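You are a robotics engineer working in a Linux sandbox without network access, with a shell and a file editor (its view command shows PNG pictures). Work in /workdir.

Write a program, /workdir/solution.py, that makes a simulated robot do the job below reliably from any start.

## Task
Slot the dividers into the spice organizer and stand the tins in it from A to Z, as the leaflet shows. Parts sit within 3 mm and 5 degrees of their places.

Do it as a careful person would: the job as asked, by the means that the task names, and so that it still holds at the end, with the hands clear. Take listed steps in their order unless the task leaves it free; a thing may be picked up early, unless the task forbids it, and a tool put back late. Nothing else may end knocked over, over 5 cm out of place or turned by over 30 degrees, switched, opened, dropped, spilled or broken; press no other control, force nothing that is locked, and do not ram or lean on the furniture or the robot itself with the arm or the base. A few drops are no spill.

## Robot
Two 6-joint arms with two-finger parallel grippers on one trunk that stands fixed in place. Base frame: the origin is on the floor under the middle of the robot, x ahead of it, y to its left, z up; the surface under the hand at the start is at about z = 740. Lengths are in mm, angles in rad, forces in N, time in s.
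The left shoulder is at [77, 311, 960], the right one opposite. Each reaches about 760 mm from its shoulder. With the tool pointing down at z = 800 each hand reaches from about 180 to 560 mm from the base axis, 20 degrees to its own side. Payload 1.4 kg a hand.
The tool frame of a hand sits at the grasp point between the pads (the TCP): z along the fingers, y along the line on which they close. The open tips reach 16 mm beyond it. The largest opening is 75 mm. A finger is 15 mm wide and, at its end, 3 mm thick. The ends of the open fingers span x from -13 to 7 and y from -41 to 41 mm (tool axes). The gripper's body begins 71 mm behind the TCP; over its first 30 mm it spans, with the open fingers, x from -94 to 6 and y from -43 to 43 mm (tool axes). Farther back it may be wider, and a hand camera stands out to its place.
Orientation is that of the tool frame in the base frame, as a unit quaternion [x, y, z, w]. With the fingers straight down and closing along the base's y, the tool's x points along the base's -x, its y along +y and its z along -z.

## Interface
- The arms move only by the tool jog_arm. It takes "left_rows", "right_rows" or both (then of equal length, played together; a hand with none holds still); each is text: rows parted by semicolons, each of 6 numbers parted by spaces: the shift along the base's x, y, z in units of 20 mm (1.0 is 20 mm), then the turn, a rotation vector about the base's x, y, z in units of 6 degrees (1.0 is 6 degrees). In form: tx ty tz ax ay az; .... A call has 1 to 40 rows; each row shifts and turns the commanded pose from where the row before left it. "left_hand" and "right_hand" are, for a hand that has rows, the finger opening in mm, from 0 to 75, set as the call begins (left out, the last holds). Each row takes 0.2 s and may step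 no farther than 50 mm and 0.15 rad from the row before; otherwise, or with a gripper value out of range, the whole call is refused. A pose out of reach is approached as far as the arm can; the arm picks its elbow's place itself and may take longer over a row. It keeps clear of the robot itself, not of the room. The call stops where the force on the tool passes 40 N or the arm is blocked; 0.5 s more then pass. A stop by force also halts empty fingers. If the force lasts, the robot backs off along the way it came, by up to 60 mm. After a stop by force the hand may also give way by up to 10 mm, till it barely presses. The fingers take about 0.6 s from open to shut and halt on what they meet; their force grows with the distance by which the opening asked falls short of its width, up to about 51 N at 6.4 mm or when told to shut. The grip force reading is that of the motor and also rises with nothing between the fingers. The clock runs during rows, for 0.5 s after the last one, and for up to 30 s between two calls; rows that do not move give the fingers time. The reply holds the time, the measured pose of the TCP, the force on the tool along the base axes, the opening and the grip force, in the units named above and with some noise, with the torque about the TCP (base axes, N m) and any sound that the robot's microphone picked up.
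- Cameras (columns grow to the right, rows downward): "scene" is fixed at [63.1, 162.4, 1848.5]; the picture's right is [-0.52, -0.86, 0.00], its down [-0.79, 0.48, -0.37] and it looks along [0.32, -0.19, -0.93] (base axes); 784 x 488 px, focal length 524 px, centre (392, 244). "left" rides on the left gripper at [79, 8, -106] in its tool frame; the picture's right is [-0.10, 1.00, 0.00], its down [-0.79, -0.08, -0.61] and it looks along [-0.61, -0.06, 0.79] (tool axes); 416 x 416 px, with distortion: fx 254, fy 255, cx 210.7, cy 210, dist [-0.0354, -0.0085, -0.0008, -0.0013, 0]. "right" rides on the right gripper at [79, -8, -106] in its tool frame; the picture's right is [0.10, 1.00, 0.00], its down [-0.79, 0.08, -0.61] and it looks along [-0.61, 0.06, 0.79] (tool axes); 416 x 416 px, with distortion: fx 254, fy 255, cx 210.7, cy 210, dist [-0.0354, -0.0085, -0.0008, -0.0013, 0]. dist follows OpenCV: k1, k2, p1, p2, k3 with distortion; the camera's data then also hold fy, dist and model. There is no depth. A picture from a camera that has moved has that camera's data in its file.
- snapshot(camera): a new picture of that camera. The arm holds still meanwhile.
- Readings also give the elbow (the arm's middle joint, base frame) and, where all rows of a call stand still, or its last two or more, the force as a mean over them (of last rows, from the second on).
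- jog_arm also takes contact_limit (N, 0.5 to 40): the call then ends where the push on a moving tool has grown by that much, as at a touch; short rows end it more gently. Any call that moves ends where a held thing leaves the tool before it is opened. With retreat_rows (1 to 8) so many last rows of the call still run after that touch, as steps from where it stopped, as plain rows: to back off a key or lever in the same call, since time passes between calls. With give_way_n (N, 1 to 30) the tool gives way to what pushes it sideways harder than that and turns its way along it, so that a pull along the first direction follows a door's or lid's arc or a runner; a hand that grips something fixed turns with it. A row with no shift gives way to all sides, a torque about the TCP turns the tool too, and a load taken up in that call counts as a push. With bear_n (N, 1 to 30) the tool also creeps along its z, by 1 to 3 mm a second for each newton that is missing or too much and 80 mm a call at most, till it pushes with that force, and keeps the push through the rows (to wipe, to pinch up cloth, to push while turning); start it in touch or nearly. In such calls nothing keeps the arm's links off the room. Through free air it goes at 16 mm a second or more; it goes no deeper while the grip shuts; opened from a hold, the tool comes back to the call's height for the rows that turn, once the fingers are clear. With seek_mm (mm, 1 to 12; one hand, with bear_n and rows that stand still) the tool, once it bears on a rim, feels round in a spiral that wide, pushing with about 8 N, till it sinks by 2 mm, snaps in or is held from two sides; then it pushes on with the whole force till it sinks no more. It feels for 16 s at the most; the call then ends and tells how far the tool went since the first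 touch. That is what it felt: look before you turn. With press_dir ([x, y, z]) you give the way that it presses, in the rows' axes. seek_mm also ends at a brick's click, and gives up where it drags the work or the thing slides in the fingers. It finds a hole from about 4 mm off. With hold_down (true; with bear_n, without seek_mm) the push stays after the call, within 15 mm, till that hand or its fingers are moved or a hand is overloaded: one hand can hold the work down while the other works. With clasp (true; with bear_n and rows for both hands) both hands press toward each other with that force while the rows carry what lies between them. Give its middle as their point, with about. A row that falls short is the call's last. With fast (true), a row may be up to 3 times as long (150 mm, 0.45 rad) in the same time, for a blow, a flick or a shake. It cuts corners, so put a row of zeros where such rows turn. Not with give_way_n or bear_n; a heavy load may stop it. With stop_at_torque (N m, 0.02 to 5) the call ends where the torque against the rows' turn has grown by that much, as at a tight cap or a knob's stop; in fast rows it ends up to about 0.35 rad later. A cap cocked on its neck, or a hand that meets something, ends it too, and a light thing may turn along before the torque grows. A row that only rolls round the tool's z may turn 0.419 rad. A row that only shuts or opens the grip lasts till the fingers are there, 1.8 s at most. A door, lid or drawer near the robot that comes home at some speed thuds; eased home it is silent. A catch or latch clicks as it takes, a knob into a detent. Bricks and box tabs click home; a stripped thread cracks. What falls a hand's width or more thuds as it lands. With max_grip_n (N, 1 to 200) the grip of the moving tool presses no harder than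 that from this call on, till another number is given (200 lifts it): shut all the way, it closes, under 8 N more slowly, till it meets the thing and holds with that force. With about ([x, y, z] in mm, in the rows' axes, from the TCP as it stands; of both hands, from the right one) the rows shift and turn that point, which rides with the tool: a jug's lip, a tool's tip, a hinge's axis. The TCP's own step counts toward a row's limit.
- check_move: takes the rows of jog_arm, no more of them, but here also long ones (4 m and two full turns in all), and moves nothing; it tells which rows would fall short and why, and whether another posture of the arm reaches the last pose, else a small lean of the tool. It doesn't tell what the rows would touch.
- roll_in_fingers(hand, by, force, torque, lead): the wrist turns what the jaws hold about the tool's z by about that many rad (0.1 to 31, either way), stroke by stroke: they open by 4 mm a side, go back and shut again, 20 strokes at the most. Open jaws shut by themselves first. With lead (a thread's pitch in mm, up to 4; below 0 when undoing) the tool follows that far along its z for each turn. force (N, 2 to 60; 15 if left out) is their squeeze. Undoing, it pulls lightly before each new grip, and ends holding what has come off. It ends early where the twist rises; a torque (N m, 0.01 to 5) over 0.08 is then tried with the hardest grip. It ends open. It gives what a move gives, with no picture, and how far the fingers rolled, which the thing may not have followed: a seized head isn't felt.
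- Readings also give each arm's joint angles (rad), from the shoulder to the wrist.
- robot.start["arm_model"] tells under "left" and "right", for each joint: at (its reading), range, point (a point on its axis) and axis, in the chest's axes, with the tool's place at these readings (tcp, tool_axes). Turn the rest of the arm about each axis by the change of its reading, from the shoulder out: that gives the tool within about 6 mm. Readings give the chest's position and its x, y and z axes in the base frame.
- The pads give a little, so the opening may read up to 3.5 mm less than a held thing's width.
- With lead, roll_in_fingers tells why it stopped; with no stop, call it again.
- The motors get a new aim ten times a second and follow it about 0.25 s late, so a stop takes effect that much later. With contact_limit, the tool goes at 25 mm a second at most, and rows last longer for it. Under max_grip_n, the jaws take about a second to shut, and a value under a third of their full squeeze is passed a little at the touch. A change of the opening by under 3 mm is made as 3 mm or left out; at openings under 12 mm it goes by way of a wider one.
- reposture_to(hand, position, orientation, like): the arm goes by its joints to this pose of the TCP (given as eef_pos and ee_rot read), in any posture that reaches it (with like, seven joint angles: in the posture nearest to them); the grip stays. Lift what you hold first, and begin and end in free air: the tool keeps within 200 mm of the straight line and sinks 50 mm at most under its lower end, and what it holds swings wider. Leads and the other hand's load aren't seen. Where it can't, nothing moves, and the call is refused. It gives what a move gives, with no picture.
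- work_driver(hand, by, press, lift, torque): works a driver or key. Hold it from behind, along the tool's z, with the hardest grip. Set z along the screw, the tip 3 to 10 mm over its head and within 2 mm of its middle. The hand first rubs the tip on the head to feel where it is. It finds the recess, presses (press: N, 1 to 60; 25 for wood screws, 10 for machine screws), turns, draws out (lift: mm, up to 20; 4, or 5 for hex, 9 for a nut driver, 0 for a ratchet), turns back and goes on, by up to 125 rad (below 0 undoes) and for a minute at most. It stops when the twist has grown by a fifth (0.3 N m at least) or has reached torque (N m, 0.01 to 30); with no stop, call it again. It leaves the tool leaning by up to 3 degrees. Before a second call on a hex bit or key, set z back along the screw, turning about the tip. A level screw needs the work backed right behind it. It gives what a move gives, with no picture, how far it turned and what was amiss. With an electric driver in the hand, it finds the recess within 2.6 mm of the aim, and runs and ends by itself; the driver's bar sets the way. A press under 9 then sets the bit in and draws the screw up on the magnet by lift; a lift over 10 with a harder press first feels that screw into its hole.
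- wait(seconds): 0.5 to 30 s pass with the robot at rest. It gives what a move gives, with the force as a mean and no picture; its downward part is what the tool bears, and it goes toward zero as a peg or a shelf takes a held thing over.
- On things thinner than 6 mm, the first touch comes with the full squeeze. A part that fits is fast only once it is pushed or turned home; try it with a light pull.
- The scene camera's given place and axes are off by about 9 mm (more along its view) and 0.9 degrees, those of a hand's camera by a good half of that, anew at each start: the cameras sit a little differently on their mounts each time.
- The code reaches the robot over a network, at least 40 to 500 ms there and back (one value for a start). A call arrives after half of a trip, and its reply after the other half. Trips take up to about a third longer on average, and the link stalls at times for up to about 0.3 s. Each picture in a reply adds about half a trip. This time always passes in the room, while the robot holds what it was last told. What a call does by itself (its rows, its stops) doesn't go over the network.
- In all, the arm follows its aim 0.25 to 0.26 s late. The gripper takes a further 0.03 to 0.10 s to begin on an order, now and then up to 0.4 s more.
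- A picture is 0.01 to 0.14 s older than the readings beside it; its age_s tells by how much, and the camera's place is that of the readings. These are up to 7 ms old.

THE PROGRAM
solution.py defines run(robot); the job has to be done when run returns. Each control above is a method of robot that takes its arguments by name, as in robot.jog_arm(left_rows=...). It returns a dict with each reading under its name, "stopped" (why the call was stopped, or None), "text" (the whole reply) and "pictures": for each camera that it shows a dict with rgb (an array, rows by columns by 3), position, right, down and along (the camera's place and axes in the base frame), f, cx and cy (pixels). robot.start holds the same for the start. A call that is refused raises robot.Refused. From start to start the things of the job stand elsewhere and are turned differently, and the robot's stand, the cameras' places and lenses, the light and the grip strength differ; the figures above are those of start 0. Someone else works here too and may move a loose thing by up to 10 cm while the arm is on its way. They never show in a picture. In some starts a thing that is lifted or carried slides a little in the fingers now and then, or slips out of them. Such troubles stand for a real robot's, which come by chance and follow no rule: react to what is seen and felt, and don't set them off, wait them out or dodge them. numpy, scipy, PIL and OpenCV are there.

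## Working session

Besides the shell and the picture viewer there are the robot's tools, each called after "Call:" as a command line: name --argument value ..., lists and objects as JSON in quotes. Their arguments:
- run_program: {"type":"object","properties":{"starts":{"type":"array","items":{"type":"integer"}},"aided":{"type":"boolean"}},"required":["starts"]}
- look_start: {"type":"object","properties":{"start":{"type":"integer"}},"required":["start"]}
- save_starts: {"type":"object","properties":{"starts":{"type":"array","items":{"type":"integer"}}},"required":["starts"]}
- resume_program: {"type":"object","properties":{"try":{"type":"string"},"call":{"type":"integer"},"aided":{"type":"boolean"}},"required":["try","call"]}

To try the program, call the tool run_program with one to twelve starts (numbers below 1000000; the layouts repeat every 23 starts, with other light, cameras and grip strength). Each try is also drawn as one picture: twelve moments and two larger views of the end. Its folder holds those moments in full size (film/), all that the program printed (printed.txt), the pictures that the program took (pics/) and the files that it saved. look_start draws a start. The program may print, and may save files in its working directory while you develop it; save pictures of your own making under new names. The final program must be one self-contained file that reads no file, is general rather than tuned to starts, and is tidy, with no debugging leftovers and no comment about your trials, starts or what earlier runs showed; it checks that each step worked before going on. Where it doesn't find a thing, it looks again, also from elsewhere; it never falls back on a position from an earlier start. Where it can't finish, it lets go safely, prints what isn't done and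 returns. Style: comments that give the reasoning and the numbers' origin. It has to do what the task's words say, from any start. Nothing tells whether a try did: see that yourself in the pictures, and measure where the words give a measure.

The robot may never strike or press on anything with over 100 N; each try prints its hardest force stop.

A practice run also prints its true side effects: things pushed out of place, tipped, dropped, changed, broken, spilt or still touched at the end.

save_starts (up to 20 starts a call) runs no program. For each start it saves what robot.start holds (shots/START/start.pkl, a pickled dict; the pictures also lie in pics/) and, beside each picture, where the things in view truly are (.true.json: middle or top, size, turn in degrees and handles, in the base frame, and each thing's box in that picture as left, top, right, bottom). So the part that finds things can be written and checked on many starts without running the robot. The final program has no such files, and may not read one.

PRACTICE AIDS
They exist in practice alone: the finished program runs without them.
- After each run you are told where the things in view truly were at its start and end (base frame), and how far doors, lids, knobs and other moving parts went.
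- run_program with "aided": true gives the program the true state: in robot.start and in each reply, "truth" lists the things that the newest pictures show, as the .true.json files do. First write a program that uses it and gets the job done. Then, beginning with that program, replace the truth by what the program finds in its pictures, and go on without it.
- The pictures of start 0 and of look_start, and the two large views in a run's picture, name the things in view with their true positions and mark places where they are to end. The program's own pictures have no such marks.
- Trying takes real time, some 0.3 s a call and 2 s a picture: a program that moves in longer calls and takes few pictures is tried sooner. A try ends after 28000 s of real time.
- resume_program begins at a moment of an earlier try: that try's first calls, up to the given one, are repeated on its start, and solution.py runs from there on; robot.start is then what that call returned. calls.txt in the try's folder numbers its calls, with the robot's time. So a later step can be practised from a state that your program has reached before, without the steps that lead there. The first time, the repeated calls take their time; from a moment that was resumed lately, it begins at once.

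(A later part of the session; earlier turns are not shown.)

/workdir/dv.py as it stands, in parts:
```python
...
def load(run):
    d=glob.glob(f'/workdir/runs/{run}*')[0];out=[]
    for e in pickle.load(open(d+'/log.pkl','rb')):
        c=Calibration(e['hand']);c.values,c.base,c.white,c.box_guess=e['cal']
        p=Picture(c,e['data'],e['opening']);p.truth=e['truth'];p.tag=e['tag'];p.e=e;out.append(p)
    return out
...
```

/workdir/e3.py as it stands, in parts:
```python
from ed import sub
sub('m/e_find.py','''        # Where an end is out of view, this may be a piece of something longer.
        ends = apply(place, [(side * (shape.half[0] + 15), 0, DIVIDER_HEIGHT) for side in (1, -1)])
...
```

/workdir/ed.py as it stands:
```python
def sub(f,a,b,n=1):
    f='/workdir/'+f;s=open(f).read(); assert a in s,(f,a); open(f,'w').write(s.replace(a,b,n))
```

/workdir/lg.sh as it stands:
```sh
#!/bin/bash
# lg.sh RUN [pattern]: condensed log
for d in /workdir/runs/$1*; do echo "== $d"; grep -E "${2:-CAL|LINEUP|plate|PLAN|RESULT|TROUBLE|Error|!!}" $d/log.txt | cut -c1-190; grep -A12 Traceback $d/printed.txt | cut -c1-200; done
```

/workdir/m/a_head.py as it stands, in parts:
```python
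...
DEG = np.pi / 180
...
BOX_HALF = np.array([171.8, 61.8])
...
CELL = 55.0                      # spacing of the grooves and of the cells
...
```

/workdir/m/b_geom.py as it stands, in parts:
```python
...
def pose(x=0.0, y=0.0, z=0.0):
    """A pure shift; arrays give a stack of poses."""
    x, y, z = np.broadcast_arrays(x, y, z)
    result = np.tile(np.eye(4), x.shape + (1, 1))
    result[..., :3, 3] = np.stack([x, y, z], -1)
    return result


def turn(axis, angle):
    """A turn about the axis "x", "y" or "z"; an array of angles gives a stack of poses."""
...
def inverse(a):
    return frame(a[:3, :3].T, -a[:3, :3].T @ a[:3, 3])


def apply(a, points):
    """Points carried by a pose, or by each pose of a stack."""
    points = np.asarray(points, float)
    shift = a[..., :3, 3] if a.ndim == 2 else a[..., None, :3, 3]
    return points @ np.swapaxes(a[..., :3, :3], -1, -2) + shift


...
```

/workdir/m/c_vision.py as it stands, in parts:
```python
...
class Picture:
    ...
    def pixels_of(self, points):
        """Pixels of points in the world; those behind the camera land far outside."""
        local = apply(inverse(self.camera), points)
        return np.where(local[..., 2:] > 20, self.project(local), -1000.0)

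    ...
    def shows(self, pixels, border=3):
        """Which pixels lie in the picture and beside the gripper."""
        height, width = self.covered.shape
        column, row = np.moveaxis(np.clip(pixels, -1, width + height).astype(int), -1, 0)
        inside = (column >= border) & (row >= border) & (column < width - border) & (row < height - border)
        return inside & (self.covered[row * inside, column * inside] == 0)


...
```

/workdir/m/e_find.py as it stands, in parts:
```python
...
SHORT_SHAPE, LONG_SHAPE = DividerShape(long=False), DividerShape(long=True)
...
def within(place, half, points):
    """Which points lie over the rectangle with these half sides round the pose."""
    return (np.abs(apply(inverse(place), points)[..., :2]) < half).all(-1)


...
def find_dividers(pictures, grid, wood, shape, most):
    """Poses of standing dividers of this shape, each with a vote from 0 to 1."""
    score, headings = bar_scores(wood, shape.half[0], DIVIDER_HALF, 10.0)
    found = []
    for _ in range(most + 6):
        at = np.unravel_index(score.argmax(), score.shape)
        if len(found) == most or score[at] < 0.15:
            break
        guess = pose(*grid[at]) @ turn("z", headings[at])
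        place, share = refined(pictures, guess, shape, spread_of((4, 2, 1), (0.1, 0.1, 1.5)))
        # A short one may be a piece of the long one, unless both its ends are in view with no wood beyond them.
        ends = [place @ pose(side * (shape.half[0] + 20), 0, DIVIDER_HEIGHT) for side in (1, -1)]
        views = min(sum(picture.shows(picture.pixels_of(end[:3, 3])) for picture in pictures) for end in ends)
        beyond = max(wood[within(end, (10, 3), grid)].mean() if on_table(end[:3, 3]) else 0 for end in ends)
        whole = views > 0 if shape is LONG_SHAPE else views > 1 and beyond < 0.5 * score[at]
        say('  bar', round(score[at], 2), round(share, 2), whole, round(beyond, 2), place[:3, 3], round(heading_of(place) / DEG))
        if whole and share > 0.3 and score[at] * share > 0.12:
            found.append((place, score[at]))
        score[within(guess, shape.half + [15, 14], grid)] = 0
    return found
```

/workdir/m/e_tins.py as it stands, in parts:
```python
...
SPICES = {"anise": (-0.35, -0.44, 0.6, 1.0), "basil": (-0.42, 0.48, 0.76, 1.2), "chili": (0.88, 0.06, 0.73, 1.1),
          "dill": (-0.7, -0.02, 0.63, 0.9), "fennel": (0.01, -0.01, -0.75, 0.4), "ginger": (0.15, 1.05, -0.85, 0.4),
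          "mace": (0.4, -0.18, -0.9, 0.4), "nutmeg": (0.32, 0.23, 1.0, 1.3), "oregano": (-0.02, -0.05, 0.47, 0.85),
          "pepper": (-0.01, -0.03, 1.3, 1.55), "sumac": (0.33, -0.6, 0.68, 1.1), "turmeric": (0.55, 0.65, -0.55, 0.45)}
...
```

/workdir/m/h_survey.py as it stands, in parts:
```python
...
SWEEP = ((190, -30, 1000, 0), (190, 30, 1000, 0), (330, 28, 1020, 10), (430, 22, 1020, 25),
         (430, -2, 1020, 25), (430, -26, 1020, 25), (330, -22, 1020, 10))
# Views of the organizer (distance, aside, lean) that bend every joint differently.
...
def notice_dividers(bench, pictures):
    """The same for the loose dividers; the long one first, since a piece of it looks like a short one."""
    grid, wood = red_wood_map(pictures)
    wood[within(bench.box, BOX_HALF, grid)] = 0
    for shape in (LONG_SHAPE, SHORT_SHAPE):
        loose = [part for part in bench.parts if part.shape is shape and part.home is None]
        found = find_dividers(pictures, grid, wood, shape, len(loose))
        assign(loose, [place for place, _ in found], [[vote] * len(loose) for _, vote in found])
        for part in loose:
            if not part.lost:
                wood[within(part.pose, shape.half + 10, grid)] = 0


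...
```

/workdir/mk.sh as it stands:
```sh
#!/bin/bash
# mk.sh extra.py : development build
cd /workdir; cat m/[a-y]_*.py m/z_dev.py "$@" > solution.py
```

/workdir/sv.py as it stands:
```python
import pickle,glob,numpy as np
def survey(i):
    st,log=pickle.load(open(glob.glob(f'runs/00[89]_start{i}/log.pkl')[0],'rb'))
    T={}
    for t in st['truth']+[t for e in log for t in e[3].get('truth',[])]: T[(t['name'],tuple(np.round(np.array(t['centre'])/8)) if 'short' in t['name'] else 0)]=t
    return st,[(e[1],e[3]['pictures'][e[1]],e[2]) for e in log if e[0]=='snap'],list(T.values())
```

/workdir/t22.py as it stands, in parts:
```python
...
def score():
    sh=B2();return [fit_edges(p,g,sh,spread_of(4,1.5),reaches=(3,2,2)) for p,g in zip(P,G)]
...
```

```bash
cd /workdir && cat > e4.py <<'E'
from ed import sub
sub('m/e_find.py','''        views = min(sum(picture.shows(picture.pixels_of(end[:3, 3])) for picture in pictures) for end in ends)
''','''        shown = all(any(picture.shows(picture.pixels_of(end[:3, 3])) for picture in pictures) for end in ends)
''')
sub('m/e_find.py',"whole = views > 0 if shape is LONG_SHAPE else views > 1 and beyond < 0.5 * score[at]","whole = shown and beyond < 0.5 * score[at]")
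sub('m/h_survey.py',"wood[within(bench.box, BOX_HALF, grid)] = 0","wood[within(bench.box, BOX_HALF + 8, grid)] = 0")
sub('m/h_survey.py',"(430, -26, 1020, 25), (330, -22, 1020, 10))","(430, -26, 1020, 25), (330, -22, 1020, 10), (270, -52, 1000, 0))")
E
python3 e4.py; python3 t40.py | cut -d']' -f1 | grep "short\|long"; ./mk.sh
```

```text
3 7s 2s ['short?'
```

Call:
run_program --starts '[1,2,3,4,5,6]' --aided true

```text
start 1: the program ran to its end; ended at 1471 s after 831 calls; force stops 0; side effects: none; picture: runs/034_start1/film.png
truly, at the start (base frame, mm): spice organizer middle [471.0, -120.0, 764.0], turned -91.0 degrees; short divider middle [324.0, -418.0, 764.0], turned -93.0 degrees; short divider middle [360.0, -420.0, 764.0], turned -93.0 degrees; short divider middle [396.0, -421.0, 764.0], turned -93.0 degrees; short divider middle [432.0, -423.0, 764.0], turned -93.0 degrees; short divider middle [468.0, -425.0, 764.0], turned -93.0 degrees; long divider middle [461.0, -533.0, 764.0], turned -3.0 degrees; anise tin middle [585.0, -107.0, 775.0], turned -18.0 degrees; basil tin middle [348.0, 11.0, 775.0], turned -172.0 degrees; chili tin middle [527.0, -444.0, 779.0], turned 38.0 degrees; dill tin middle [423.0, 218.0, 779.0], turned -139.0 degrees; fennel tin middle [617.0, -184.0, 775.0], turned -153.0 degrees; ginger tin middle [320.0, -203.0, 775.0], turned 3.0 degrees; mace tin middle [750.0, 296.0, 775.0], turned 179.0 degrees; nutmeg tin middle [421.0, -627.0, 775.0], turned 80.0 degrees; oregano tin middle [561.0, 345.0, 775.0], turned 46.0 degrees
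truly, at the end (base frame, mm): spice organizer middle [471.0, -120.0, 764.0], turned -91.0 degrees; short divider middle [472.0, -10.0, 769.0], turned -1.0 degrees; short divider middle [472.0, -65.0, 769.0], turned -1.0 degrees; short divider middle [471.0, -120.0, 769.0], turned -1.0 degrees; short divider middle [471.0, -175.0, 769.0], turned -1.0 degrees; short divider middle [470.0, -230.0, 769.0], turned -1.0 degrees; long divider middle [471.0, -120.0, 769.0], turned 90.0 degrees; anise tin middle [498.0, 19.0, 784.0], turned 11.0 degrees; basil tin middle [498.0, -37.0, 784.0], turned -173.0 degrees; chili tin middle [497.0, -94.0, 784.0], turned 98.0 degrees; dill tin middle [497.0, -148.0, 784.0], turned -154.0 degrees; fennel tin middle [498.0, -203.0, 784.0], turned -124.0 degrees; ginger tin middle [497.0, -256.0, 784.0], turned -58.0 degrees; mace tin middle [750.0, 296.0, 775.0], turned 179.0 degrees; nutmeg tin middle [446.0, -38.0, 784.0], turned 169.0 degrees; oregano tin middle [444.0, -93.0, 784.0], turned -8.0 degrees
the short divider does not go in; looking again
the mace tin is not where it was; looking again
the mace tin is not where it was; looking again
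the mace tin is not where it was; looking again
the mace tin is not where it was; looking again
the mace tin is not where it was; looking again
the mace tin is not where it was; looking again
the mace tin is not where it was; looking again
the mace tin is not where it was; looking again
the mace tin is not where it was; looking again
the mace tin is not where it was; looking again
the mace tin is not where it was; looking again
the mace tin is not where it was; looking again

start 2: the program ran to its end; ended at 1728 s after 865 calls; force stops 0; side effects: none; picture: runs/034_start2/film.png
truly, at the start (base frame, mm): spice organizer middle [469.0, -76.0, 764.0], turned -103.0 degrees; short divider middle [376.0, -389.0, 764.0], turned -90.0 degrees; short divider middle [412.0, -389.0, 764.0], turned -90.0 degrees; short divider middle [448.0, -389.0, 764.0], turned -90.0 degrees; short divider middle [484.0, -388.0, 764.0], turned -90.0 degrees; short divider middle [520.0, -388.0, 764.0], turned -90.0 degrees; long divider middle [519.0, -496.0, 764.0], turned 0.0 degrees; anise tin middle [431.0, 370.0, 775.0], turned -12.0 degrees; basil tin middle [419.0, 157.0, 779.0], turned -71.0 degrees; chili tin middle [491.0, -591.0, 775.0], turned 47.0 degrees; dill tin middle [472.0, 240.0, 779.0], turned -38.0 degrees; fennel tin middle [669.0, -230.0, 775.0], turned -123.0 degrees; ginger tin middle [598.0, 412.0, 775.0], turned 162.0 degrees; mace tin middle [411.0, 445.0, 775.0], turned 162.0 degrees; nutmeg tin middle [613.0, -452.0, 779.0], turned -41.0 degrees; oregano tin middle [630.0, -65.0, 775.0], turned 89.0 degrees
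truly, at the end (base frame, mm): spice organizer middle [468.0, -76.0, 764.0], turned -103.0 degrees; short divider middle [493.0, 31.0, 769.0], turned -13.0 degrees; short divider middle [481.0, -23.0, 769.0], turned -13.0 degrees; short divider middle [469.0, -76.0, 769.0], turned -13.0 degrees; short divider middle [456.0, -130.0, 769.0], turned -13.0 degrees; short divider middle [444.0, -183.0, 769.0], turned -13.0 degrees; long divider middle [468.0, -76.0, 769.0], turned 77.0 degrees; anise tin middle [524.0, 58.0, 784.0], turned -85.0 degrees; basil tin middle [512.0, -4.0, 784.0], turned -108.0 degrees; chili tin middle [500.0, -54.0, 784.0], turned 116.0 degrees; dill tin middle [487.0, -109.0, 784.0], turned -104.0 degrees; fennel tin middle [477.0, -162.0, 784.0], turned -99.0 degrees; ginger tin middle [463.0, -217.0, 784.0], turned 127.0 degrees; mace tin middle [471.0, 64.0, 784.0], turned 111.0 degrees; nutmeg tin middle [459.0, 10.0, 784.0], turned 6.0 degrees; oregano tin middle [446.0, -45.0, 784.0], turned 84.0 degrees
the short divider does not go in; looking again
the short divider does not go in; looking again
the short divider does not go in; looking again

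start 3: the program ran to its end; ended at 2235 s after 1264 calls; force stops 0; side effects: none; picture: runs/034_start3/film.png
truly, at the start (base frame, mm): spice organizer middle [541.0, -37.0, 764.0], turned -98.0 degrees; short divider middle [367.0, -325.0, 764.0], turned -92.0 degrees; short divider middle [403.0, -326.0, 764.0], turned -92.0 degrees; short divider middle [439.0, -327.0, 764.0], turned -92.0 degrees; short divider middle [475.0, -328.0, 764.0], turned -92.0 degrees; short divider middle [511.0, -329.0, 764.0], turned -92.0 degrees; long divider middle [506.0, -437.0, 764.0], turned -2.0 degrees; anise tin middle [644.0, 466.0, 775.0], turned 39.0 degrees; basil tin middle [358.0, -20.0, 775.0], turned 49.0 degrees; chili tin middle [691.0, -177.0, 775.0], turned -25.0 degrees; dill tin middle [512.0, 290.0, 779.0], turned -67.0 degrees; fennel tin middle [590.0, -309.0, 779.0], turned -4.0 degrees; ginger tin middle [392.0, 56.0, 775.0], turned 174.0 degrees; mace tin middle [591.0, 310.0, 779.0], turned -76.0 degrees; nutmeg tin middle [509.0, -549.0, 775.0], turned 87.0 degrees; oregano tin middle [403.0, 344.0, 779.0], turned 125.0 degrees
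truly, at the end (base frame, mm): spice organizer middle [540.0, -37.0, 764.0], turned -97.0 degrees; short divider middle [553.0, 72.0, 769.0], turned 173.0 degrees; short divider middle [547.0, 18.0, 769.0], turned -7.0 degrees; short divider middle [540.0, -37.0, 769.0], turned -7.0 degrees; short divider middle [533.0, -91.0, 769.0], turned -7.0 degrees; short divider middle [526.0, -146.0, 769.0], turned -7.0 degrees; long divider middle [540.0, -36.0, 769.0], turned 83.0 degrees; anise tin middle [582.0, 98.0, 784.0], turned -29.0 degrees; basil tin middle [575.0, 41.0, 784.0], turned 42.0 degrees; chili tin middle [569.0, -14.0, 784.0], turned 6.0 degrees; dill tin middle [563.0, -69.0, 784.0], turned -88.0 degrees; fennel tin middle [557.0, -121.0, 784.0], turned 34.0 degrees; ginger tin middle [549.0, -175.0, 784.0], turned 137.0 degrees; mace tin middle [530.0, 105.0, 784.0], turned -137.0 degrees; nutmeg tin middle [520.0, 47.0, 784.0], turned 155.0 degrees; oregano tin middle [515.0, -6.0, 784.0], turned 50.0 degrees
the short divider does not go in; looking again
the short divider does not go in; looking again
the short divider does not go in; looking again
the short divider does not go in; looking again
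the short divider does not go in; looking again
the short divider does not go in; looking again
the short divider does not go in; looking again
the short divider does not go in; looking again
the short divider does not go in; looking again

start 4: the program ran to its end; ended at 204 s after 97 calls; force stops 0; side effects: spices short0 is still touched; picture: runs/034_start4/film.png
truly, at the start (base frame, mm): spice organizer middle [431.0, -103.0, 764.0], turned 81.0 degrees; short divider middle [320.0, -390.0, 764.0], turned -90.0 degrees; short divider middle [356.0, -390.0, 764.0], turned -90.0 degrees; short divider middle [392.0, -390.0, 764.0], turned -90.0 degrees; short divider middle [428.0, -390.0, 764.0], turned -90.0 degrees; short divider middle [464.0, -390.0, 764.0], turned -90.0 degrees; long divider middle [462.0, -498.0, 764.0], turned 0.0 degrees; anise tin middle [369.0, 284.0, 779.0], turned -118.0 degrees; basil tin middle [595.0, -92.0, 775.0], turned -18.0 degrees; chili tin middle [548.0, -333.0, 779.0], turned -135.0 degrees; dill tin middle [503.0, 240.0, 779.0], turned 123.0 degrees; fennel tin middle [583.0, -567.0, 775.0], turned 173.0 degrees; ginger tin middle [356.0, 407.0, 775.0], turned 148.0 degrees; mace tin middle [289.0, -130.0, 775.0], turned -152.0 degrees; nutmeg tin middle [504.0, -651.0, 775.0], turned -77.0 degrees; oregano tin middle [430.0, 143.0, 779.0], turned 26.0 degrees
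truly, at the end (base frame, mm): spice organizer middle [431.0, -103.0, 764.0], turned 81.0 degrees; short divider middle [447.0, 5.0, 831.0], turned -10.0 degrees; short divider middle [356.0, -390.0, 764.0], turned -90.0 degrees; short divider middle [392.0, -390.0, 764.0], turned -90.0 degrees; short divider middle [428.0, -390.0, 764.0], turned -90.0 degrees; short divider middle [464.0, -390.0, 764.0], turned -90.0 degrees; long divider middle [462.0, -498.0, 764.0], turned 0.0 degrees; anise tin middle [369.0, 284.0, 779.0], turned -118.0 degrees; basil tin middle [595.0, -92.0, 775.0], turned -18.0 degrees; chili tin middle [548.0, -333.0, 779.0], turned -135.0 degrees; dill tin middle [503.0, 240.0, 779.0], turned 123.0 degrees; fennel tin middle [583.0, -567.0, 775.0], turned 173.0 degrees; mace tin middle [289.0, -130.0, 775.0], turned -152.0 degrees; nutmeg tin middle [504.0, -651.0, 775.0], turned -77.0 degrees; oregano tin middle [430.0, 143.0, 779.0], turned 26.0 degrees; pepper tin middle [754.0, 370.0, 775.0], turned -162.0 degrees
the left arm was stopped on its way: out of reach; looking again
the right arm was stopped on its way: out of reach; looking again
the right arm was stopped on its way: out of reach; looking again
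the right arm was stopped on its way: out of reach; looking again
the right arm was stopped on its way: out of reach; looking again
the right arm was stopped on its way: out of reach; looking again
the right arm was stopped on its way: out of reach; looking again
the right arm was stopped on its way: out of reach; looking again
the right arm was stopped on its way: out of reach; looking again
the right arm was stopped on its way: out of reach; looking again
the right arm was stopped on its way: out of reach; looking again
the right arm was stopped on its way: out of reach; looking again

start 5: the program ran to its end; ended at 238 s after 102 calls; force stops 0; side effects: spices short0 is still touched; picture: runs/034_start5/film.png
truly, at the start (base frame, mm): spice organizer middle [411.0, -56.0, 764.0], turned -41.0 degrees; short divider middle [260.0, -364.0, 764.0], turned -88.0 degrees; short divider middle [296.0, -363.0, 764.0], turned -88.0 degrees; short divider middle [332.0, -362.0, 764.0], turned -88.0 degrees; short divider middle [368.0, -361.0, 764.0], turned -88.0 degrees; short divider middle [404.0, -360.0, 764.0], turned -88.0 degrees; long divider middle [405.0, -468.0, 764.0], turned 2.0 degrees; anise tin middle [667.0, 408.0, 775.0], turned -120.0 degrees; basil tin middle [302.0, 218.0, 779.0], turned -91.0 degrees; chili tin middle [329.0, -524.0, 775.0], turned -4.0 degrees; dill tin middle [412.0, 290.0, 779.0], turned -67.0 degrees; fennel tin middle [532.0, -413.0, 779.0], turned 147.0 degrees; ginger tin middle [526.0, 455.0, 775.0], turned -66.0 degrees; mace tin middle [369.0, 204.0, 779.0], turned 35.0 degrees; nutmeg tin middle [481.0, -347.0, 779.0], turned 180.0 degrees; oregano tin middle [294.0, 341.0, 779.0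], turned -107.0 degrees
truly, at the end (base frame, mm): spice organizer middle [411.0, -56.0, 764.0], turned -41.0 degrees; short divider middle [327.0, 16.0, 844.0], turned 49.0 degrees; short divider middle [296.0, -363.0, 764.0], turned -88.0 degrees; short divider middle [332.0, -362.0, 764.0], turned -88.0 degrees; short divider middle [368.0, -361.0, 764.0], turned -88.0 degrees; short divider middle [404.0, -360.0, 764.0], turned -88.0 degrees; long divider middle [405.0, -468.0, 764.0], turned 2.0 degrees; anise tin middle [667.0, 408.0, 775.0], turned -120.0 degrees; basil tin middle [302.0, 218.0, 779.0], turned -91.0 degrees; chili tin middle [329.0, -524.0, 775.0], turned -4.0 degrees; fennel tin middle [532.0, -413.0, 779.0], turned 147.0 degrees; ginger tin middle [526.0, 455.0, 775.0], turned -66.0 degrees; mace tin middle [369.0, 204.0, 779.0], turned 35.0 degrees; nutmeg tin middle [481.0, -347.0, 779.0], turned 180.0 degrees; oregano tin middle [294.0, 341.0, 779.0], turned -107.0 degrees; pepper tin middle [508.0, 154.0, 775.0], turned -28.0 degrees
the left arm was stopped on its way: out of reach; looking again
the left arm was stopped on its way: out of reach; looking again
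the left arm was stopped on its way: out of reach; looking again
the left arm was stopped on its way: out of reach; looking again
the left arm was stopped on its way: out of reach; looking again
the right arm was stopped on its way: out of reach; looking again
the right arm was stopped on its way: out of reach; looking again
the right arm was stopped on its way: out of reach; looking again
the right arm was stopped on its way: out of reach; looking again
the right arm was stopped on its way: out of reach; looking again
the right arm was stopped on its way: out of reach; looking again
the right arm was stopped on its way: out of reach; looking again

start 6: the program ran to its end; ended at 232 s after 105 calls; force stops 0; side effects: spices short0 is still touched; picture: runs/034_start6/film.png
truly, at the start (base frame, mm): spice organizer middle [347.0, -65.0, 764.0], turned -89.0 degrees; short divider middle [220.0, -390.0, 764.0], turned -90.0 degrees; short divider middle [256.0, -390.0, 764.0], turned -90.0 degrees; short divider middle [292.0, -390.0, 764.0], turned -90.0 degrees; short divider middle [328.0, -390.0, 764.0], turned -90.0 degrees; short divider middle [364.0, -390.0, 764.0], turned -90.0 degrees; long divider middle [362.0, -498.0, 764.0], turned 0.0 degrees; anise tin middle [477.0, 178.0, 779.0], turned -148.0 degrees; basil tin middle [516.0, -45.0, 775.0], turned 175.0 degrees; chili tin middle [480.0, -143.0, 775.0], turned 57.0 degrees; dill tin middle [362.0, 240.0, 779.0], turned -67.0 degrees; fennel tin middle [456.0, -238.0, 775.0], turned -172.0 degrees; ginger tin middle [330.0, 424.0, 775.0], turned -88.0 degrees; mace tin middle [276.0, 153.0, 779.0], turned -6.0 degrees; nutmeg tin middle [348.0, -604.0, 775.0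], turned 151.0 degrees; oregano tin middle [227.0, 307.0, 779.0], turned 114.0 degrees
truly, at the end (base frame, mm): spice organizer middle [347.0, -65.0, 764.0], turned -89.0 degrees; short divider middle [344.0, 45.0, 829.0], turned 1.0 degrees; short divider middle [256.0, -390.0, 764.0], turned -90.0 degrees; short divider middle [292.0, -390.0, 764.0], turned -90.0 degrees; short divider middle [328.0, -390.0, 764.0], turned -90.0 degrees; short divider middle [364.0, -390.0, 764.0], turned -90.0 degrees; long divider middle [362.0, -498.0, 764.0], turned 0.0 degrees; anise tin middle [477.0, 178.0, 779.0], turned -148.0 degrees; basil tin middle [516.0, -45.0, 775.0], turned 175.0 degrees; chili tin middle [480.0, -143.0, 775.0], turned 57.0 degrees; dill tin middle [362.0, 240.0, 779.0], turned -67.0 degrees; fennel tin middle [456.0, -238.0, 775.0], turned -172.0 degrees; ginger tin middle [330.0, 424.0, 775.0], turned -88.0 degrees; mace tin middle [276.0, 153.0, 779.0], turned -6.0 degrees; nutmeg tin middle [348.0, -604.0, 775.0], turned 151.0 degrees; oregano tin middle [227.0, 307.0, 779.0], turned 114.0 degrees
the left arm was stopped on its way: out of reach; looking again
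the left arm was stopped on its way: out of reach; looking again
the left arm was stopped on its way: out of reach; looking again
the left arm was stopped on its way: out of reach; looking again
the right arm was stopped on its way: out of reach; looking again
the left arm was stopped on its way: out of reach; looking again
the right arm was stopped on its way: out of reach; looking again
the right arm was stopped on its way: out of reach; looking again
the left arm was stopped on its way: out of reach; looking again
the left arm was stopped on its way: out of reach; looking again
the left arm was stopped on its way: out of reach; looking again
the left arm was stopped on its way: out of reach; looking again
```

```bash
cd /workdir; cat > ev.py <<'E'
"""ev.py RUN: last true place of each part against its home, from the truth beside the pictures"""
from dv import *
def boxpose(truths):
    b=[t for T in truths for t in T if 'organizer' in t['name']][-1];return b
for d in sorted(glob.glob(f'/workdir/runs/{sys.argv[1]}*')):
    L=pickle.load(open(d+'/log.pkl','rb'));last={};sh=[]
    for k,e in enumerate(L):
        T=e['truth'] or []
        for t in T: last[t['name']]=t
        s=[t for t in T if 'short' in t['name'] and abs(t['centre'][2]-769)<1.5]
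        if len(s)==5: sh=s
    if not last: continue
    b=last['spice organizer'];B=pose(*b['centre'][:2],740)@turn('z',b['yaw']*DEG)
    if sh:
        c=np.array([t['centre'][:2] for t in sh]);loc=apply(inverse(B),np.c_[c,[740]*5])[:,:2];a=np.polyfit(loc[:,0],loc[:,1],1)[0]
        B=B@pose(*loc.mean(0)*5/6)@turn('z',np.clip(a*.6,-.5*DEG,.5*DEG))
    cells=[(CELL*c,CELL*r) for r in (.5,-.5) for c in np.arange(-2.5,3)];out=[]
    for n,c,q in zip(SPICES,cells,L[-1]['parts'][6:]):
        t=last.get(n+' tin');e=apply(inverse(B),t['centre'])[:2]-c if t else np.full(2,np.nan)
        m=None if q[2] is None else q[2][:2,3]-c
        out.append(f"{n[:2]} {e[0]:.1f},{e[1]:.1f}"+('' if m is None else f"({m[0]:.1f},{m[1]:.1f})")+('!!' if not np.hypot(*e)<2.9 else ''))
    print(d[-11:],' '.join(out))
E
python3 ev.py 034_start[123]; grep -E "!!|watch" runs/034_start4/log.txt | head -8 | cut -c1-250; grep "out of reach" runs/034_start{4,5,6}/moves.txt | awk 'NR%6==1' | cut -c1-420
```

```text
/034_start1 an -1.8,-2.4(-2.1,-1.4)!! ba -0.8,-1.7(-0.8,-0.9) ch 1.2,-2.0(0.7,-1.4) di 0.2,-1.3(-0.7,-0.9) fe 0.2,0.4(-0.1,0.6) gi -1.8,0.0(-1.5,-0.4) ma -281.9,301.1!! nu 0.8,1.3(1.0,1.0) or 0.8,-0.0(0.4,0.6) pe nan,nan(0.5,-0.6)!! su nan,nan(-0.0,-1.4)!! tu nan,nan(-0.0,0.0)!!
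/034_start2 an -5.7,-3.5(-4.1,-1.8)!! ba 2.4,-1.3(1.3,0.0) ch -1.2,-1.8(-1.0,-1.2) di 0.3,-2.1(-0.5,-1.3) fe -0.8,0.0(-0.8,0.1) gi 1.0,-1.3(1.0,-0.5) ma 0.3,-1.5(0.3,-0.8) nu 0.7,-1.1(0.3,0.3) or 2.2,-1.4(1.2,0.4) pe nan,nan(1.1,0.4)!! su nan,nan(1.1,0.7)!! tu nan,nan(-2.3,5.5)!!
/034_start3 an -1.5,-2.2(-0.5,-1.1) ba 0.9,-2.2(-0.5,-0.7) ch 1.3,-1.4(0.1,0.0) di 1.6,-0.6(1.1,0.4) fe -1.1,-0.1(-0.9,-0.1) gi -1.5,-1.4(-2.5,-0.9) ma -2.0,0.3(-1.3,0.3) nu 1.7,-2.5(0.7,-0.7)!! or -0.0,-0.9(-0.6,0.6) pe nan,nan(-0.0,1.0)!! su nan,nan(-1.9,-0.9)!! tu nan,nan(1.7,0.1)!!
watch -99 -99 30 307
!! stop 64 out of reach
!! stop 66 out of reach
!! stop 67 out of reach
!! stop 69 out of reach
!! stop 70 out of reach
!! stop 72 out of reach
!! stop 73 out of reach
runs/034_start4/moves.txt:#64 173 l travel 33  lag [ 0.4 12.   0.9] 3.4 F [-5.   2.  -2.4] w 75.0 out of reach left hand out of reach, approached as far as the arm can: row 31 (row 31: the arm would meet the other arm; short by 5.0 mm and 0.017 rad)
runs/034_start4/moves.txt:#73 182 r travel 6  lag [1.4 0.1 2.6] 0.4 F [0.7 1.7 0.7] w 4.4 out of reach right hand out of reach, approached as far as the arm can: row 1 (row 1: the arm would meet the other arm; short by 15.0 mm and 0.0 rad)
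runs/034_start4/moves.txt:#82 190 r travel 6  lag [1.3 0.1 2.6] 0.4 F [ 0.5  0.6 -0.2] w 4.4 out of reach right hand out of reach, approached as far as the arm can: row 1 (row 1: the arm would meet the other arm; short by 15.0 mm and 0.0 rad)
runs/034_start4/moves.txt:#91 198 r travel 6  lag [1.3 0.1 2.6] 0.4 F [0.5 0.2 0.4] w 4.4 out of reach right hand out of reach, approached as far as the arm can: row 1 (row 1: the arm would meet the other arm; short by 15.0 mm and 0.0 rad)
runs/034_start5/moves.txt:#68 177 l travel 8  lag [ 68.3 100.9   7.5] 25.7 F [-0.4  0.8 -0.5] w 75.0 out of reach left hand out of reach, approached as far as the arm can: row 2 (row 2: the arm would meet the other arm; short by 3.0 mm and 0.017 rad)
runs/034_start5/moves.txt:#87 214 r travel 5  lag [ 1.1 -0.2  6.6] 0.3 F [1.6 3.1 0.4] w 4.4 out of reach right hand out of reach, approached as far as the arm can: row 5 (row 5: the arm would meet the other arm; short by 4.0 mm and 0.0 rad)
runs/034_start6/moves.txt:#64 164 l travel 31  lag [ 3.6 20.9  1.6] 7.4 F [1.6 1.8 0. ] w 75.0 out of reach left hand out of reach, approached as far as the arm can: row 27 (row 27: the arm would meet the other arm; short by 6.0 mm and 0.035 rad)
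runs/034_start6/moves.txt:#86 201 r travel 5  lag [-0.2  0.5  6.5] 0.2 F [-0.2 -0.1  0.5] w 4.5 out of reach right hand out of reach, approached as far as the arm can: row 5 (row 5: the arm would meet the other arm; short by 4.0 mm and 0.0 rad)
```

```bash
cd /workdir && python3 -c "
import cv2,glob,numpy as np
ims=[cv2.resize(cv2.imread(sorted(glob.glob(f'runs/034_start{k}/film/*'))[-1]),(784,488)) for k in (4,5,6)]
print(glob.glob('runs/034_start4/film/*')[:3], cv2.imread(sorted(glob.glob(f'runs/034_start4/film/*'))[-1]).shape)
cv2.imwrite('v/s.png',np.vstack([np.hstack(ims[:2]),np.hstack([ims[2],ims[2]*0])]))"; ./lg.sh 034_start2 'PLAN.*tin|RESULT.*tin|shift|entry|down|GIVEN' | head -60 | cut -c1-110
```

```text
['runs/034_start4/film/02_26s.png', 'runs/034_start4/film/04_71s.png', 'runs/034_start4/film/01_15s.png'] (400, 640, 3)
== /workdir/runs/034_start2
PLAN anise tin left lean 25 x 0.0 cost 2.3 True [430.83 369.96]
  entry [-0.91  1.01  0.21]
  down 7 [-0.06 -0.25  4.03] [-0.03  0.43 -2.99  0.23 -0.14  0.12]
RESULT anise tin 0 [4.83 2.17]
  shift 0.6 [-0.15  1.22 -0.31]
RESULT anise tin 1 [-0.25 -0.72]
PLAN basil tin left lean 30 x 0.0 cost 2.3 True [422.93 160.16]
  entry [0.09 0.28 1.97]
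  down 7 [ 0.67 -0.49  3.66] [-0.99 -0.55 -3.32 -0.23  0.2   0.06]
PLAN basil tin right lean 40 x 0.0 cost 3.5 True [514.92  -5.12]
RESULT basil tin 0 [-0.22  2.22]
  shift -1.2 [-0.75 -0.78 -0.58]
RESULT basil tin 1 [ 1.92 -0.09]
  shift 0.3 [ 0.16 -0.42 -0.15]
RESULT basil tin 2 [1.05 1.08]
  shift -1.1 [-0.39 -0.3  -0.39]
RESULT basil tin 3 [1.27 0.04]
PLAN chili tin right lean 25 x 0.0 cost 2.1 True [ 487.93 -593.78]
  entry [0.64 0.45 0.24]
  down 7 [1.62 0.84 3.99] [-2.6  -0.1  -2.91 -0.21  0.76  0.12]
RESULT chili tin 0 [-0.9   1.95]
  shift 0.8 [-1.36 -0.56 -0.47]
RESULT chili tin 1 [ 0.85 -2.67]
  shift -0.2 [-0.04 -0.49 -0.04]
RESULT chili tin 2 [-0.41 -0.6 ]
PLAN dill tin left lean 40 x 0.0 cost 3.6 True [476.   240.36]
  entry [-1.37  0.65 -1.3 ]
  down 7 [ 0.95 -1.43  3.92] [-2.03 -0.79 -3.03 -0.3   0.38 -0.12]
PLAN dill tin right lean 15 x 0.0 cost 3.4 True [ 489.6  -112.61]
RESULT dill tin 0 [1.49 3.25]
  shift -0.5 [-0.78 -0.03  0.64]
RESULT dill tin 1 [-0.84 -1.3 ]
  shift 1.1 [-0.67 -0.24 -0.29]
RESULT dill tin 2 [-0.45 -1.35]
PLAN fennel tin right lean 35 x 0.0 cost 2.4 True [ 665.98 -228.86]
  entry [-1.11  0.69 -0.33]
  down 7 [1.35 1.1  3.2 ] [-2.23 -0.41 -3.69 -0.21  0.46 -0.2 ]
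PLAN fennel tin right lean 5 x 0.0 cost 3.3 True [ 477.33 -162.78]
RESULT fennel tin 0 [-0.82  0.07]
PLAN ginger tin left lean 55 x 0.0 cost 5.0 True [599.18 408.87]
  entry [-0.12  0.36 -0.65]
  down 7 [ 1.65 -0.96  4.27] [-2.87  0.56 -2.64  0.24  0.96  0.22]
PLAN ginger tin right lean 0 x 0.0 cost 3.1 True [ 465.53 -218.73]
RESULT ginger tin 0 [3.23 5.46]
  shift -1.2 [0.08 0.28 0.68]
RESULT ginger tin 1 [1.77 0.86]
  shift -0.6 [-0.68 -0.36 -0.58]
RESULT ginger tin 2 [ 0.95 -0.52]
PLAN mace tin left lean 15 x 0.0 cost 2.2 True [411.59 444.97]
  entry [-0.67 -0.57  0.23]
  down 7 [-0.49  0.9   4.24] [ 0.74 -0.32 -2.75  0.22  0.12  0.13]
RESULT mace tin 0 [0.95 2.26]
  shift -0.9 [-1.39  0.68 -0.23]
RESULT mace tin 1 [-0.68 -2.61]
  shift 0.9 [1.09 0.11 0.52]
RESULT mace tin 2 [0.64 0.8 ]
PLAN nutmeg tin right lean 30 x 0.0 cost 2.2 True [ 613.26 -458.57]
  entry [ 0.77 -0.34 -0.69]
  down 7 [-0.09  0.81  4.59] [-0.54 -0.47 -2.39  0.29  0.19  0.29]
```

View /workdir/v/s.png

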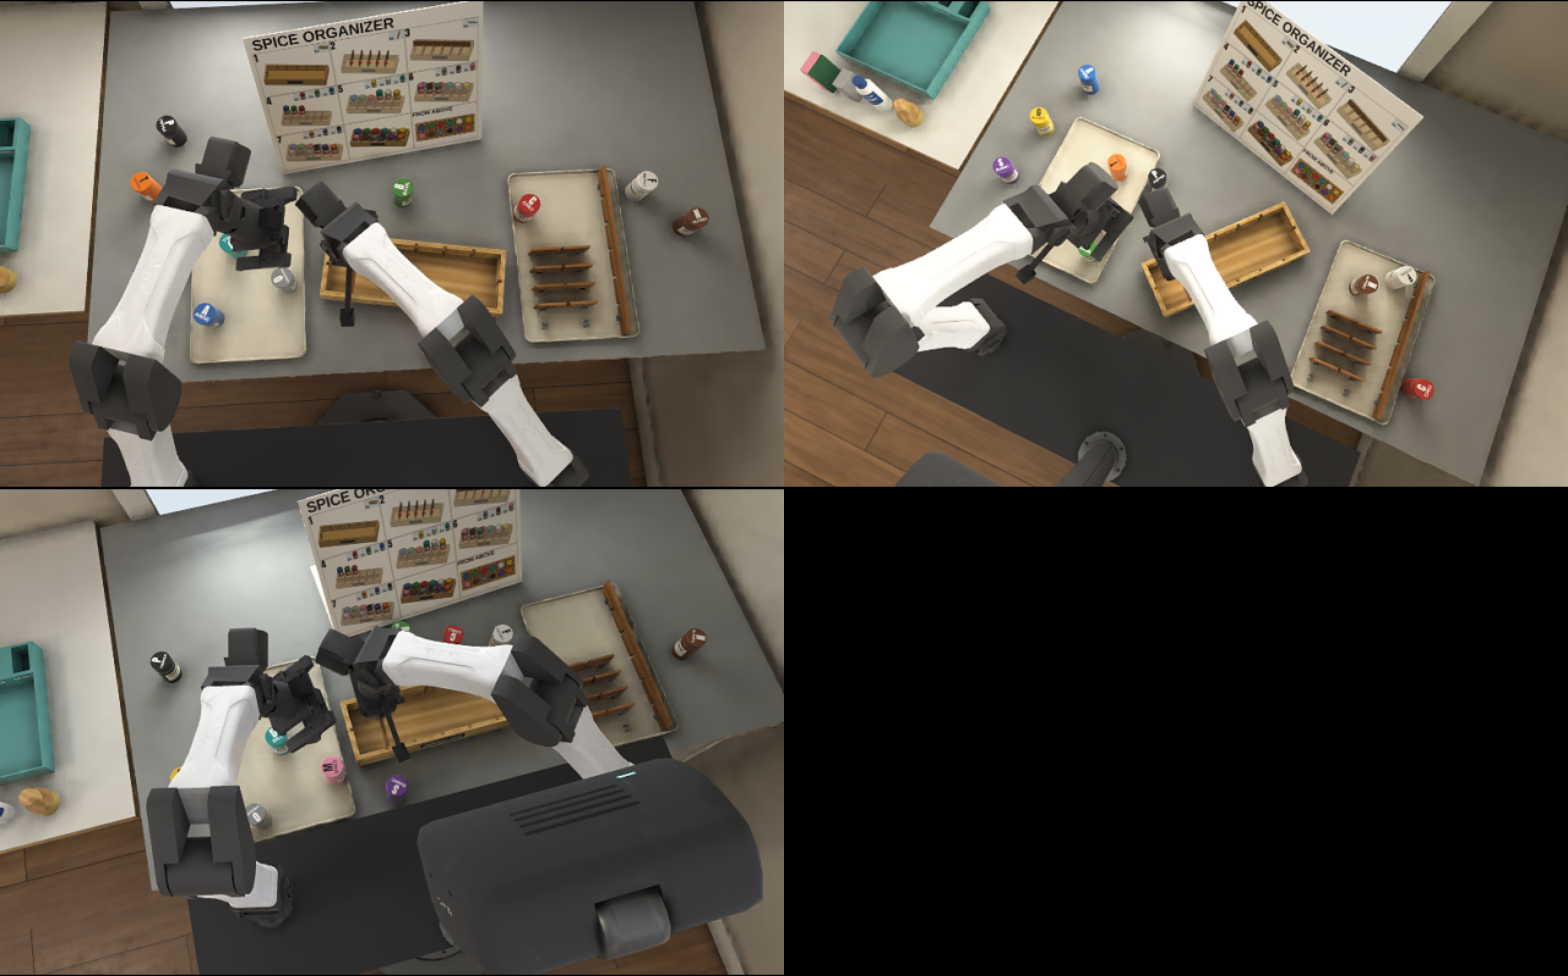

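```bash
cd /workdir; wc -l m/*.py; cat m/a_head.py m/b_geom.py
```

```text
    39 m/a_head.py
   147 m/b_geom.py
   397 m/c_vision.py
   140 m/d_calib.py
   147 m/e_find.py
    61 m/e_misc.py
   119 m/e_tins.py
   144 m/f_plan.py
   207 m/g_motion.py
   161 m/h_survey.py
   187 m/i_take.py
   140 m/j_divider.py
   177 m/k_main.py
    61 m/z_dev.py
  2127 total
"""Assemble the spice organizer: five short dividers, the long one, then twelve tins from A to Z.

The joint readings are several degrees off, so each arm first calibrates itself on the organizer.
After that every grasp and every placing is aimed from a close picture of the hand's own camera.
Lengths are in mm. Poses are 4 x 4 matrices; "world" is the robot's base frame.
"""
from copy import copy
from dataclasses import dataclass, field
from itertools import product

import cv2
import numpy as np
from scipy.ndimage import gaussian_filter1d, maximum_filter
from scipy.optimize import linear_sum_assignment
from scipy.spatial.transform import Rotation

DEG = np.pi / 180

# ---------------------------------------------------------------- the kit, as measured in pictures

TABLE_Z = 740.0                  # from the task; the calibration refines it
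TRAY_FLOOR = 4.0                 # things on a tray stand this much higher

# The organizer's frame lies on the table: x along its length, the name plate on the -y wall.
BOX_HALF = np.array([171.8, 61.8])
BOX_RIM, BOX_FLOOR, BOX_FEET = 49.0, 8.8, 1.9
BOX_WALL, GROOVE_DEPTH, GROOVE_HALF = 5.0, 4.3, 2.8
SLOT_DEPTH = BOX_RIM - BOX_FLOOR
CELL = 55.0                      # spacing of the grooves and of the cells
GROOVES = CELL * np.arange(-2, 3)

# A divider's frame lies at the middle of its lower edge, x along it.
SHORT_HALF, LONG_HALF, DIVIDER_HEIGHT, DIVIDER_HALF = 56.5, 166.5, 40.0, 2.5
NOTCH_HALF = 3.2

# A tin's frame lies at the middle of its foot.
TIN_RADIUS, TIN_HEIGHT = 20.0, 70.0

CRUISE_Z = TABLE_Z + BOX_FLOOR + TIN_HEIGHT + 20     # whatever travels stays above this height


# ---------------------------------------------------------------- poses and the arm's kinematics

def pose(x=0.0, y=0.0, z=0.0):
    """A pure shift; arrays give a stack of poses."""
    x, y, z = np.broadcast_arrays(x, y, z)
    result = np.tile(np.eye(4), x.shape + (1, 1))
    result[..., :3, 3] = np.stack([x, y, z], -1)
    return result


def turn(axis, angle):
    """A turn about the axis "x", "y" or "z"; an array of angles gives a stack of poses."""
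    i, j = {"x": (1, 2), "y": (2, 0), "z": (0, 1)}[axis]
    result = np.tile(np.eye(4), np.shape(angle) + (1, 1))
    result[..., i, i] = result[..., j, j] = np.cos(angle)
    result[..., j, i] = np.sin(angle)
    result[..., i, j] = -np.sin(angle)
    return result


def frame(rotation, position):
    result = np.eye(4)
    result[:3, :3], result[:3, 3] = rotation, position
    return result


def inverse(a):
    return frame(a[:3, :3].T, -a[:3, :3].T @ a[:3, 3])


def apply(a, points):
    """Points carried by a pose, or by each pose of a stack."""
    points = np.asarray(points, float)
    shift = a[..., :3, 3] if a.ndim == 2 else a[..., None, :3, 3]
    return points @ np.swapaxes(a[..., :3, :3], -1, -2) + shift


def from_twist(twist):
    """The pose of a twist: a shift followed by a rotation vector."""
    return frame(Rotation.from_rotvec(twist[3:]).as_matrix(), twist[:3])


def to_twist(a):
    return np.r_[a[:3, 3], Rotation.from_matrix(a[:3, :3]).as_rotvec()]


def adjoint(a):
    """The matrix that rewrites a small twist from the frame a into its parent frame."""
    result = np.zeros((6, 6))
    result[:3, :3] = result[3:, 3:] = a[:3, :3]
    result[:3, 3:] = np.cross(a[:3, 3], a[:3, :3].T).T
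    return result


def heading_of(a):
    return np.arctan2(a[1, 0], a[0, 0])


def levelled(a):
    """The same place and heading, standing upright."""
    return pose(*a[:3, 3]) @ turn("z", heading_of(a))


def wrapped(angle, period=2 * np.pi):
    return (angle + period / 2) % period - period / 2


FINGERS_DOWN = np.diag([-1.0, 1.0, -1.0, 1.0])


def hand_pose(position, yaw, lean):
    """A tool pose whose fingers point down and lean towards yaw; the camera trails behind."""
    return pose(*np.moveaxis(np.asarray(position, float), -1, 0)) @ turn("z", yaw) @ turn("y", -lean) @ FINGERS_DOWN


def yaw_of(tool):
    return np.arctan2(-tool[0, 1], tool[1, 1])


def lean_of(tool):
    return np.arccos(np.clip(-tool[2, 2], -1, 1))


# Link lengths and joint ranges as robot.start["arm_model"] gives them, with the joints counted from
# an upright upper arm, a level forearm and fingers straight down.
SIDE = {"left": 1, "right": -1}
SHOULDER_OFFSET, UPPER_ARM, FOREARM, WRIST = 20.0, 264.0, (245.0, 60.0), 74.0
WRIST_TO_TOOL = pose(-44.0, 0.0, -166.3) @ FINGERS_DOWN
JOINT_AXES = "zyyyxz"
JOINT_LOW = np.array([-2.5, -1.536, -1.25, -3.107, -1.535, -2.059])     # the elbow stays a little bent
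JOINT_HIGH = np.array([2.5, 2.059, 1.483, -0.035, 1.535, 2.059])


def shoulder(hand):
    return np.array([60.0, 300.0 * SIDE[hand], 960.0])


def joint_frames(hand, joints):
    """The frame of each of the six joints."""
    links = (shoulder(hand), (SHOULDER_OFFSET, 0, 0), (0, 0, UPPER_ARM), (FOREARM[0], 0, FOREARM[1]),
             (0, 0, -WRIST), (0, 0, 0))
    frames, current = [], np.eye(4)
    for link, axis, angle in zip(links, JOINT_AXES, np.moveaxis(joints, -1, 0)):
        current = current @ pose(*link) @ turn(axis, angle)
        frames.append(current)
    return frames


def forward(hand, joints):
    return joint_frames(hand, joints)[-1] @ WRIST_TO_TOOL


def joints_for(hand, tool):
    """Joint angles for a tool pose or a stack of them; NaN where it is too far."""
    wrist = tool @ inverse(WRIST_TO_TOOL)
    x, y, z = np.moveaxis(wrist[..., :3, 3] - shoulder(hand), -1, 0)
    swing = np.arctan2(y, x)
    rest = turn("z", -swing) @ wrist
    pitch = np.arctan2(rest[..., 0, 2], rest[..., 2, 2])
    out = np.hypot(x, y) + WRIST * np.sin(pitch) - SHOULDER_OFFSET
    up = z + WRIST * np.cos(pitch)
    forearm = np.hypot(*FOREARM)
    cosine = (out ** 2 + up ** 2 - UPPER_ARM ** 2 - forearm ** 2) / (2 * UPPER_ARM * forearm)
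    bend = np.arccos(np.where(np.abs(cosine) <= 1, cosine, np.nan))
    lift = np.arctan2(out, up) - np.arctan2(forearm * np.sin(bend), UPPER_ARM + forearm * np.cos(bend))
    elbow = bend - np.arctan2(*FOREARM)
    return np.stack([swing, lift, elbow, pitch - lift - elbow, -np.arcsin(np.clip(rest[..., 1, 2], -1, 1)),
                     np.arctan2(rest[..., 1, 0], rest[..., 1, 1])], -1)


def joint_room(joints):
    """How far (rad) the joint nearest to its limit is from it; negative if out of range."""
    return np.nan_to_num(np.minimum(joints - JOINT_LOW, JOINT_HIGH - joints), nan=-1.0).min(-1)


def gravity_torques(frames):
    """The weight's torque (N m) on each joint, from rough masses (kg) and centres of the links."""
    links = ((1, 1.2, (0, 0, 132)), (2, 1.0, (120, 0, 55)), (3, 0.45, (0, 0, -55)), (4, 0.35, (0, 0, -10)),
             (5, 0.7, (-5, 0, -80)))
    torques = np.zeros(6)
    for joint, (at, axis) in enumerate(zip(frames, JOINT_AXES)):
        arm = sum(mass * (apply(frames[link], centre) - at[:3, 3]) for link, mass, centre in links if link >= joint)
        direction = at[:3, "xyz".index(axis)]
        torques[joint] = 9.81e-3 * (arm[0] * direction[1] - arm[1] * direction[0])
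    return torques
```

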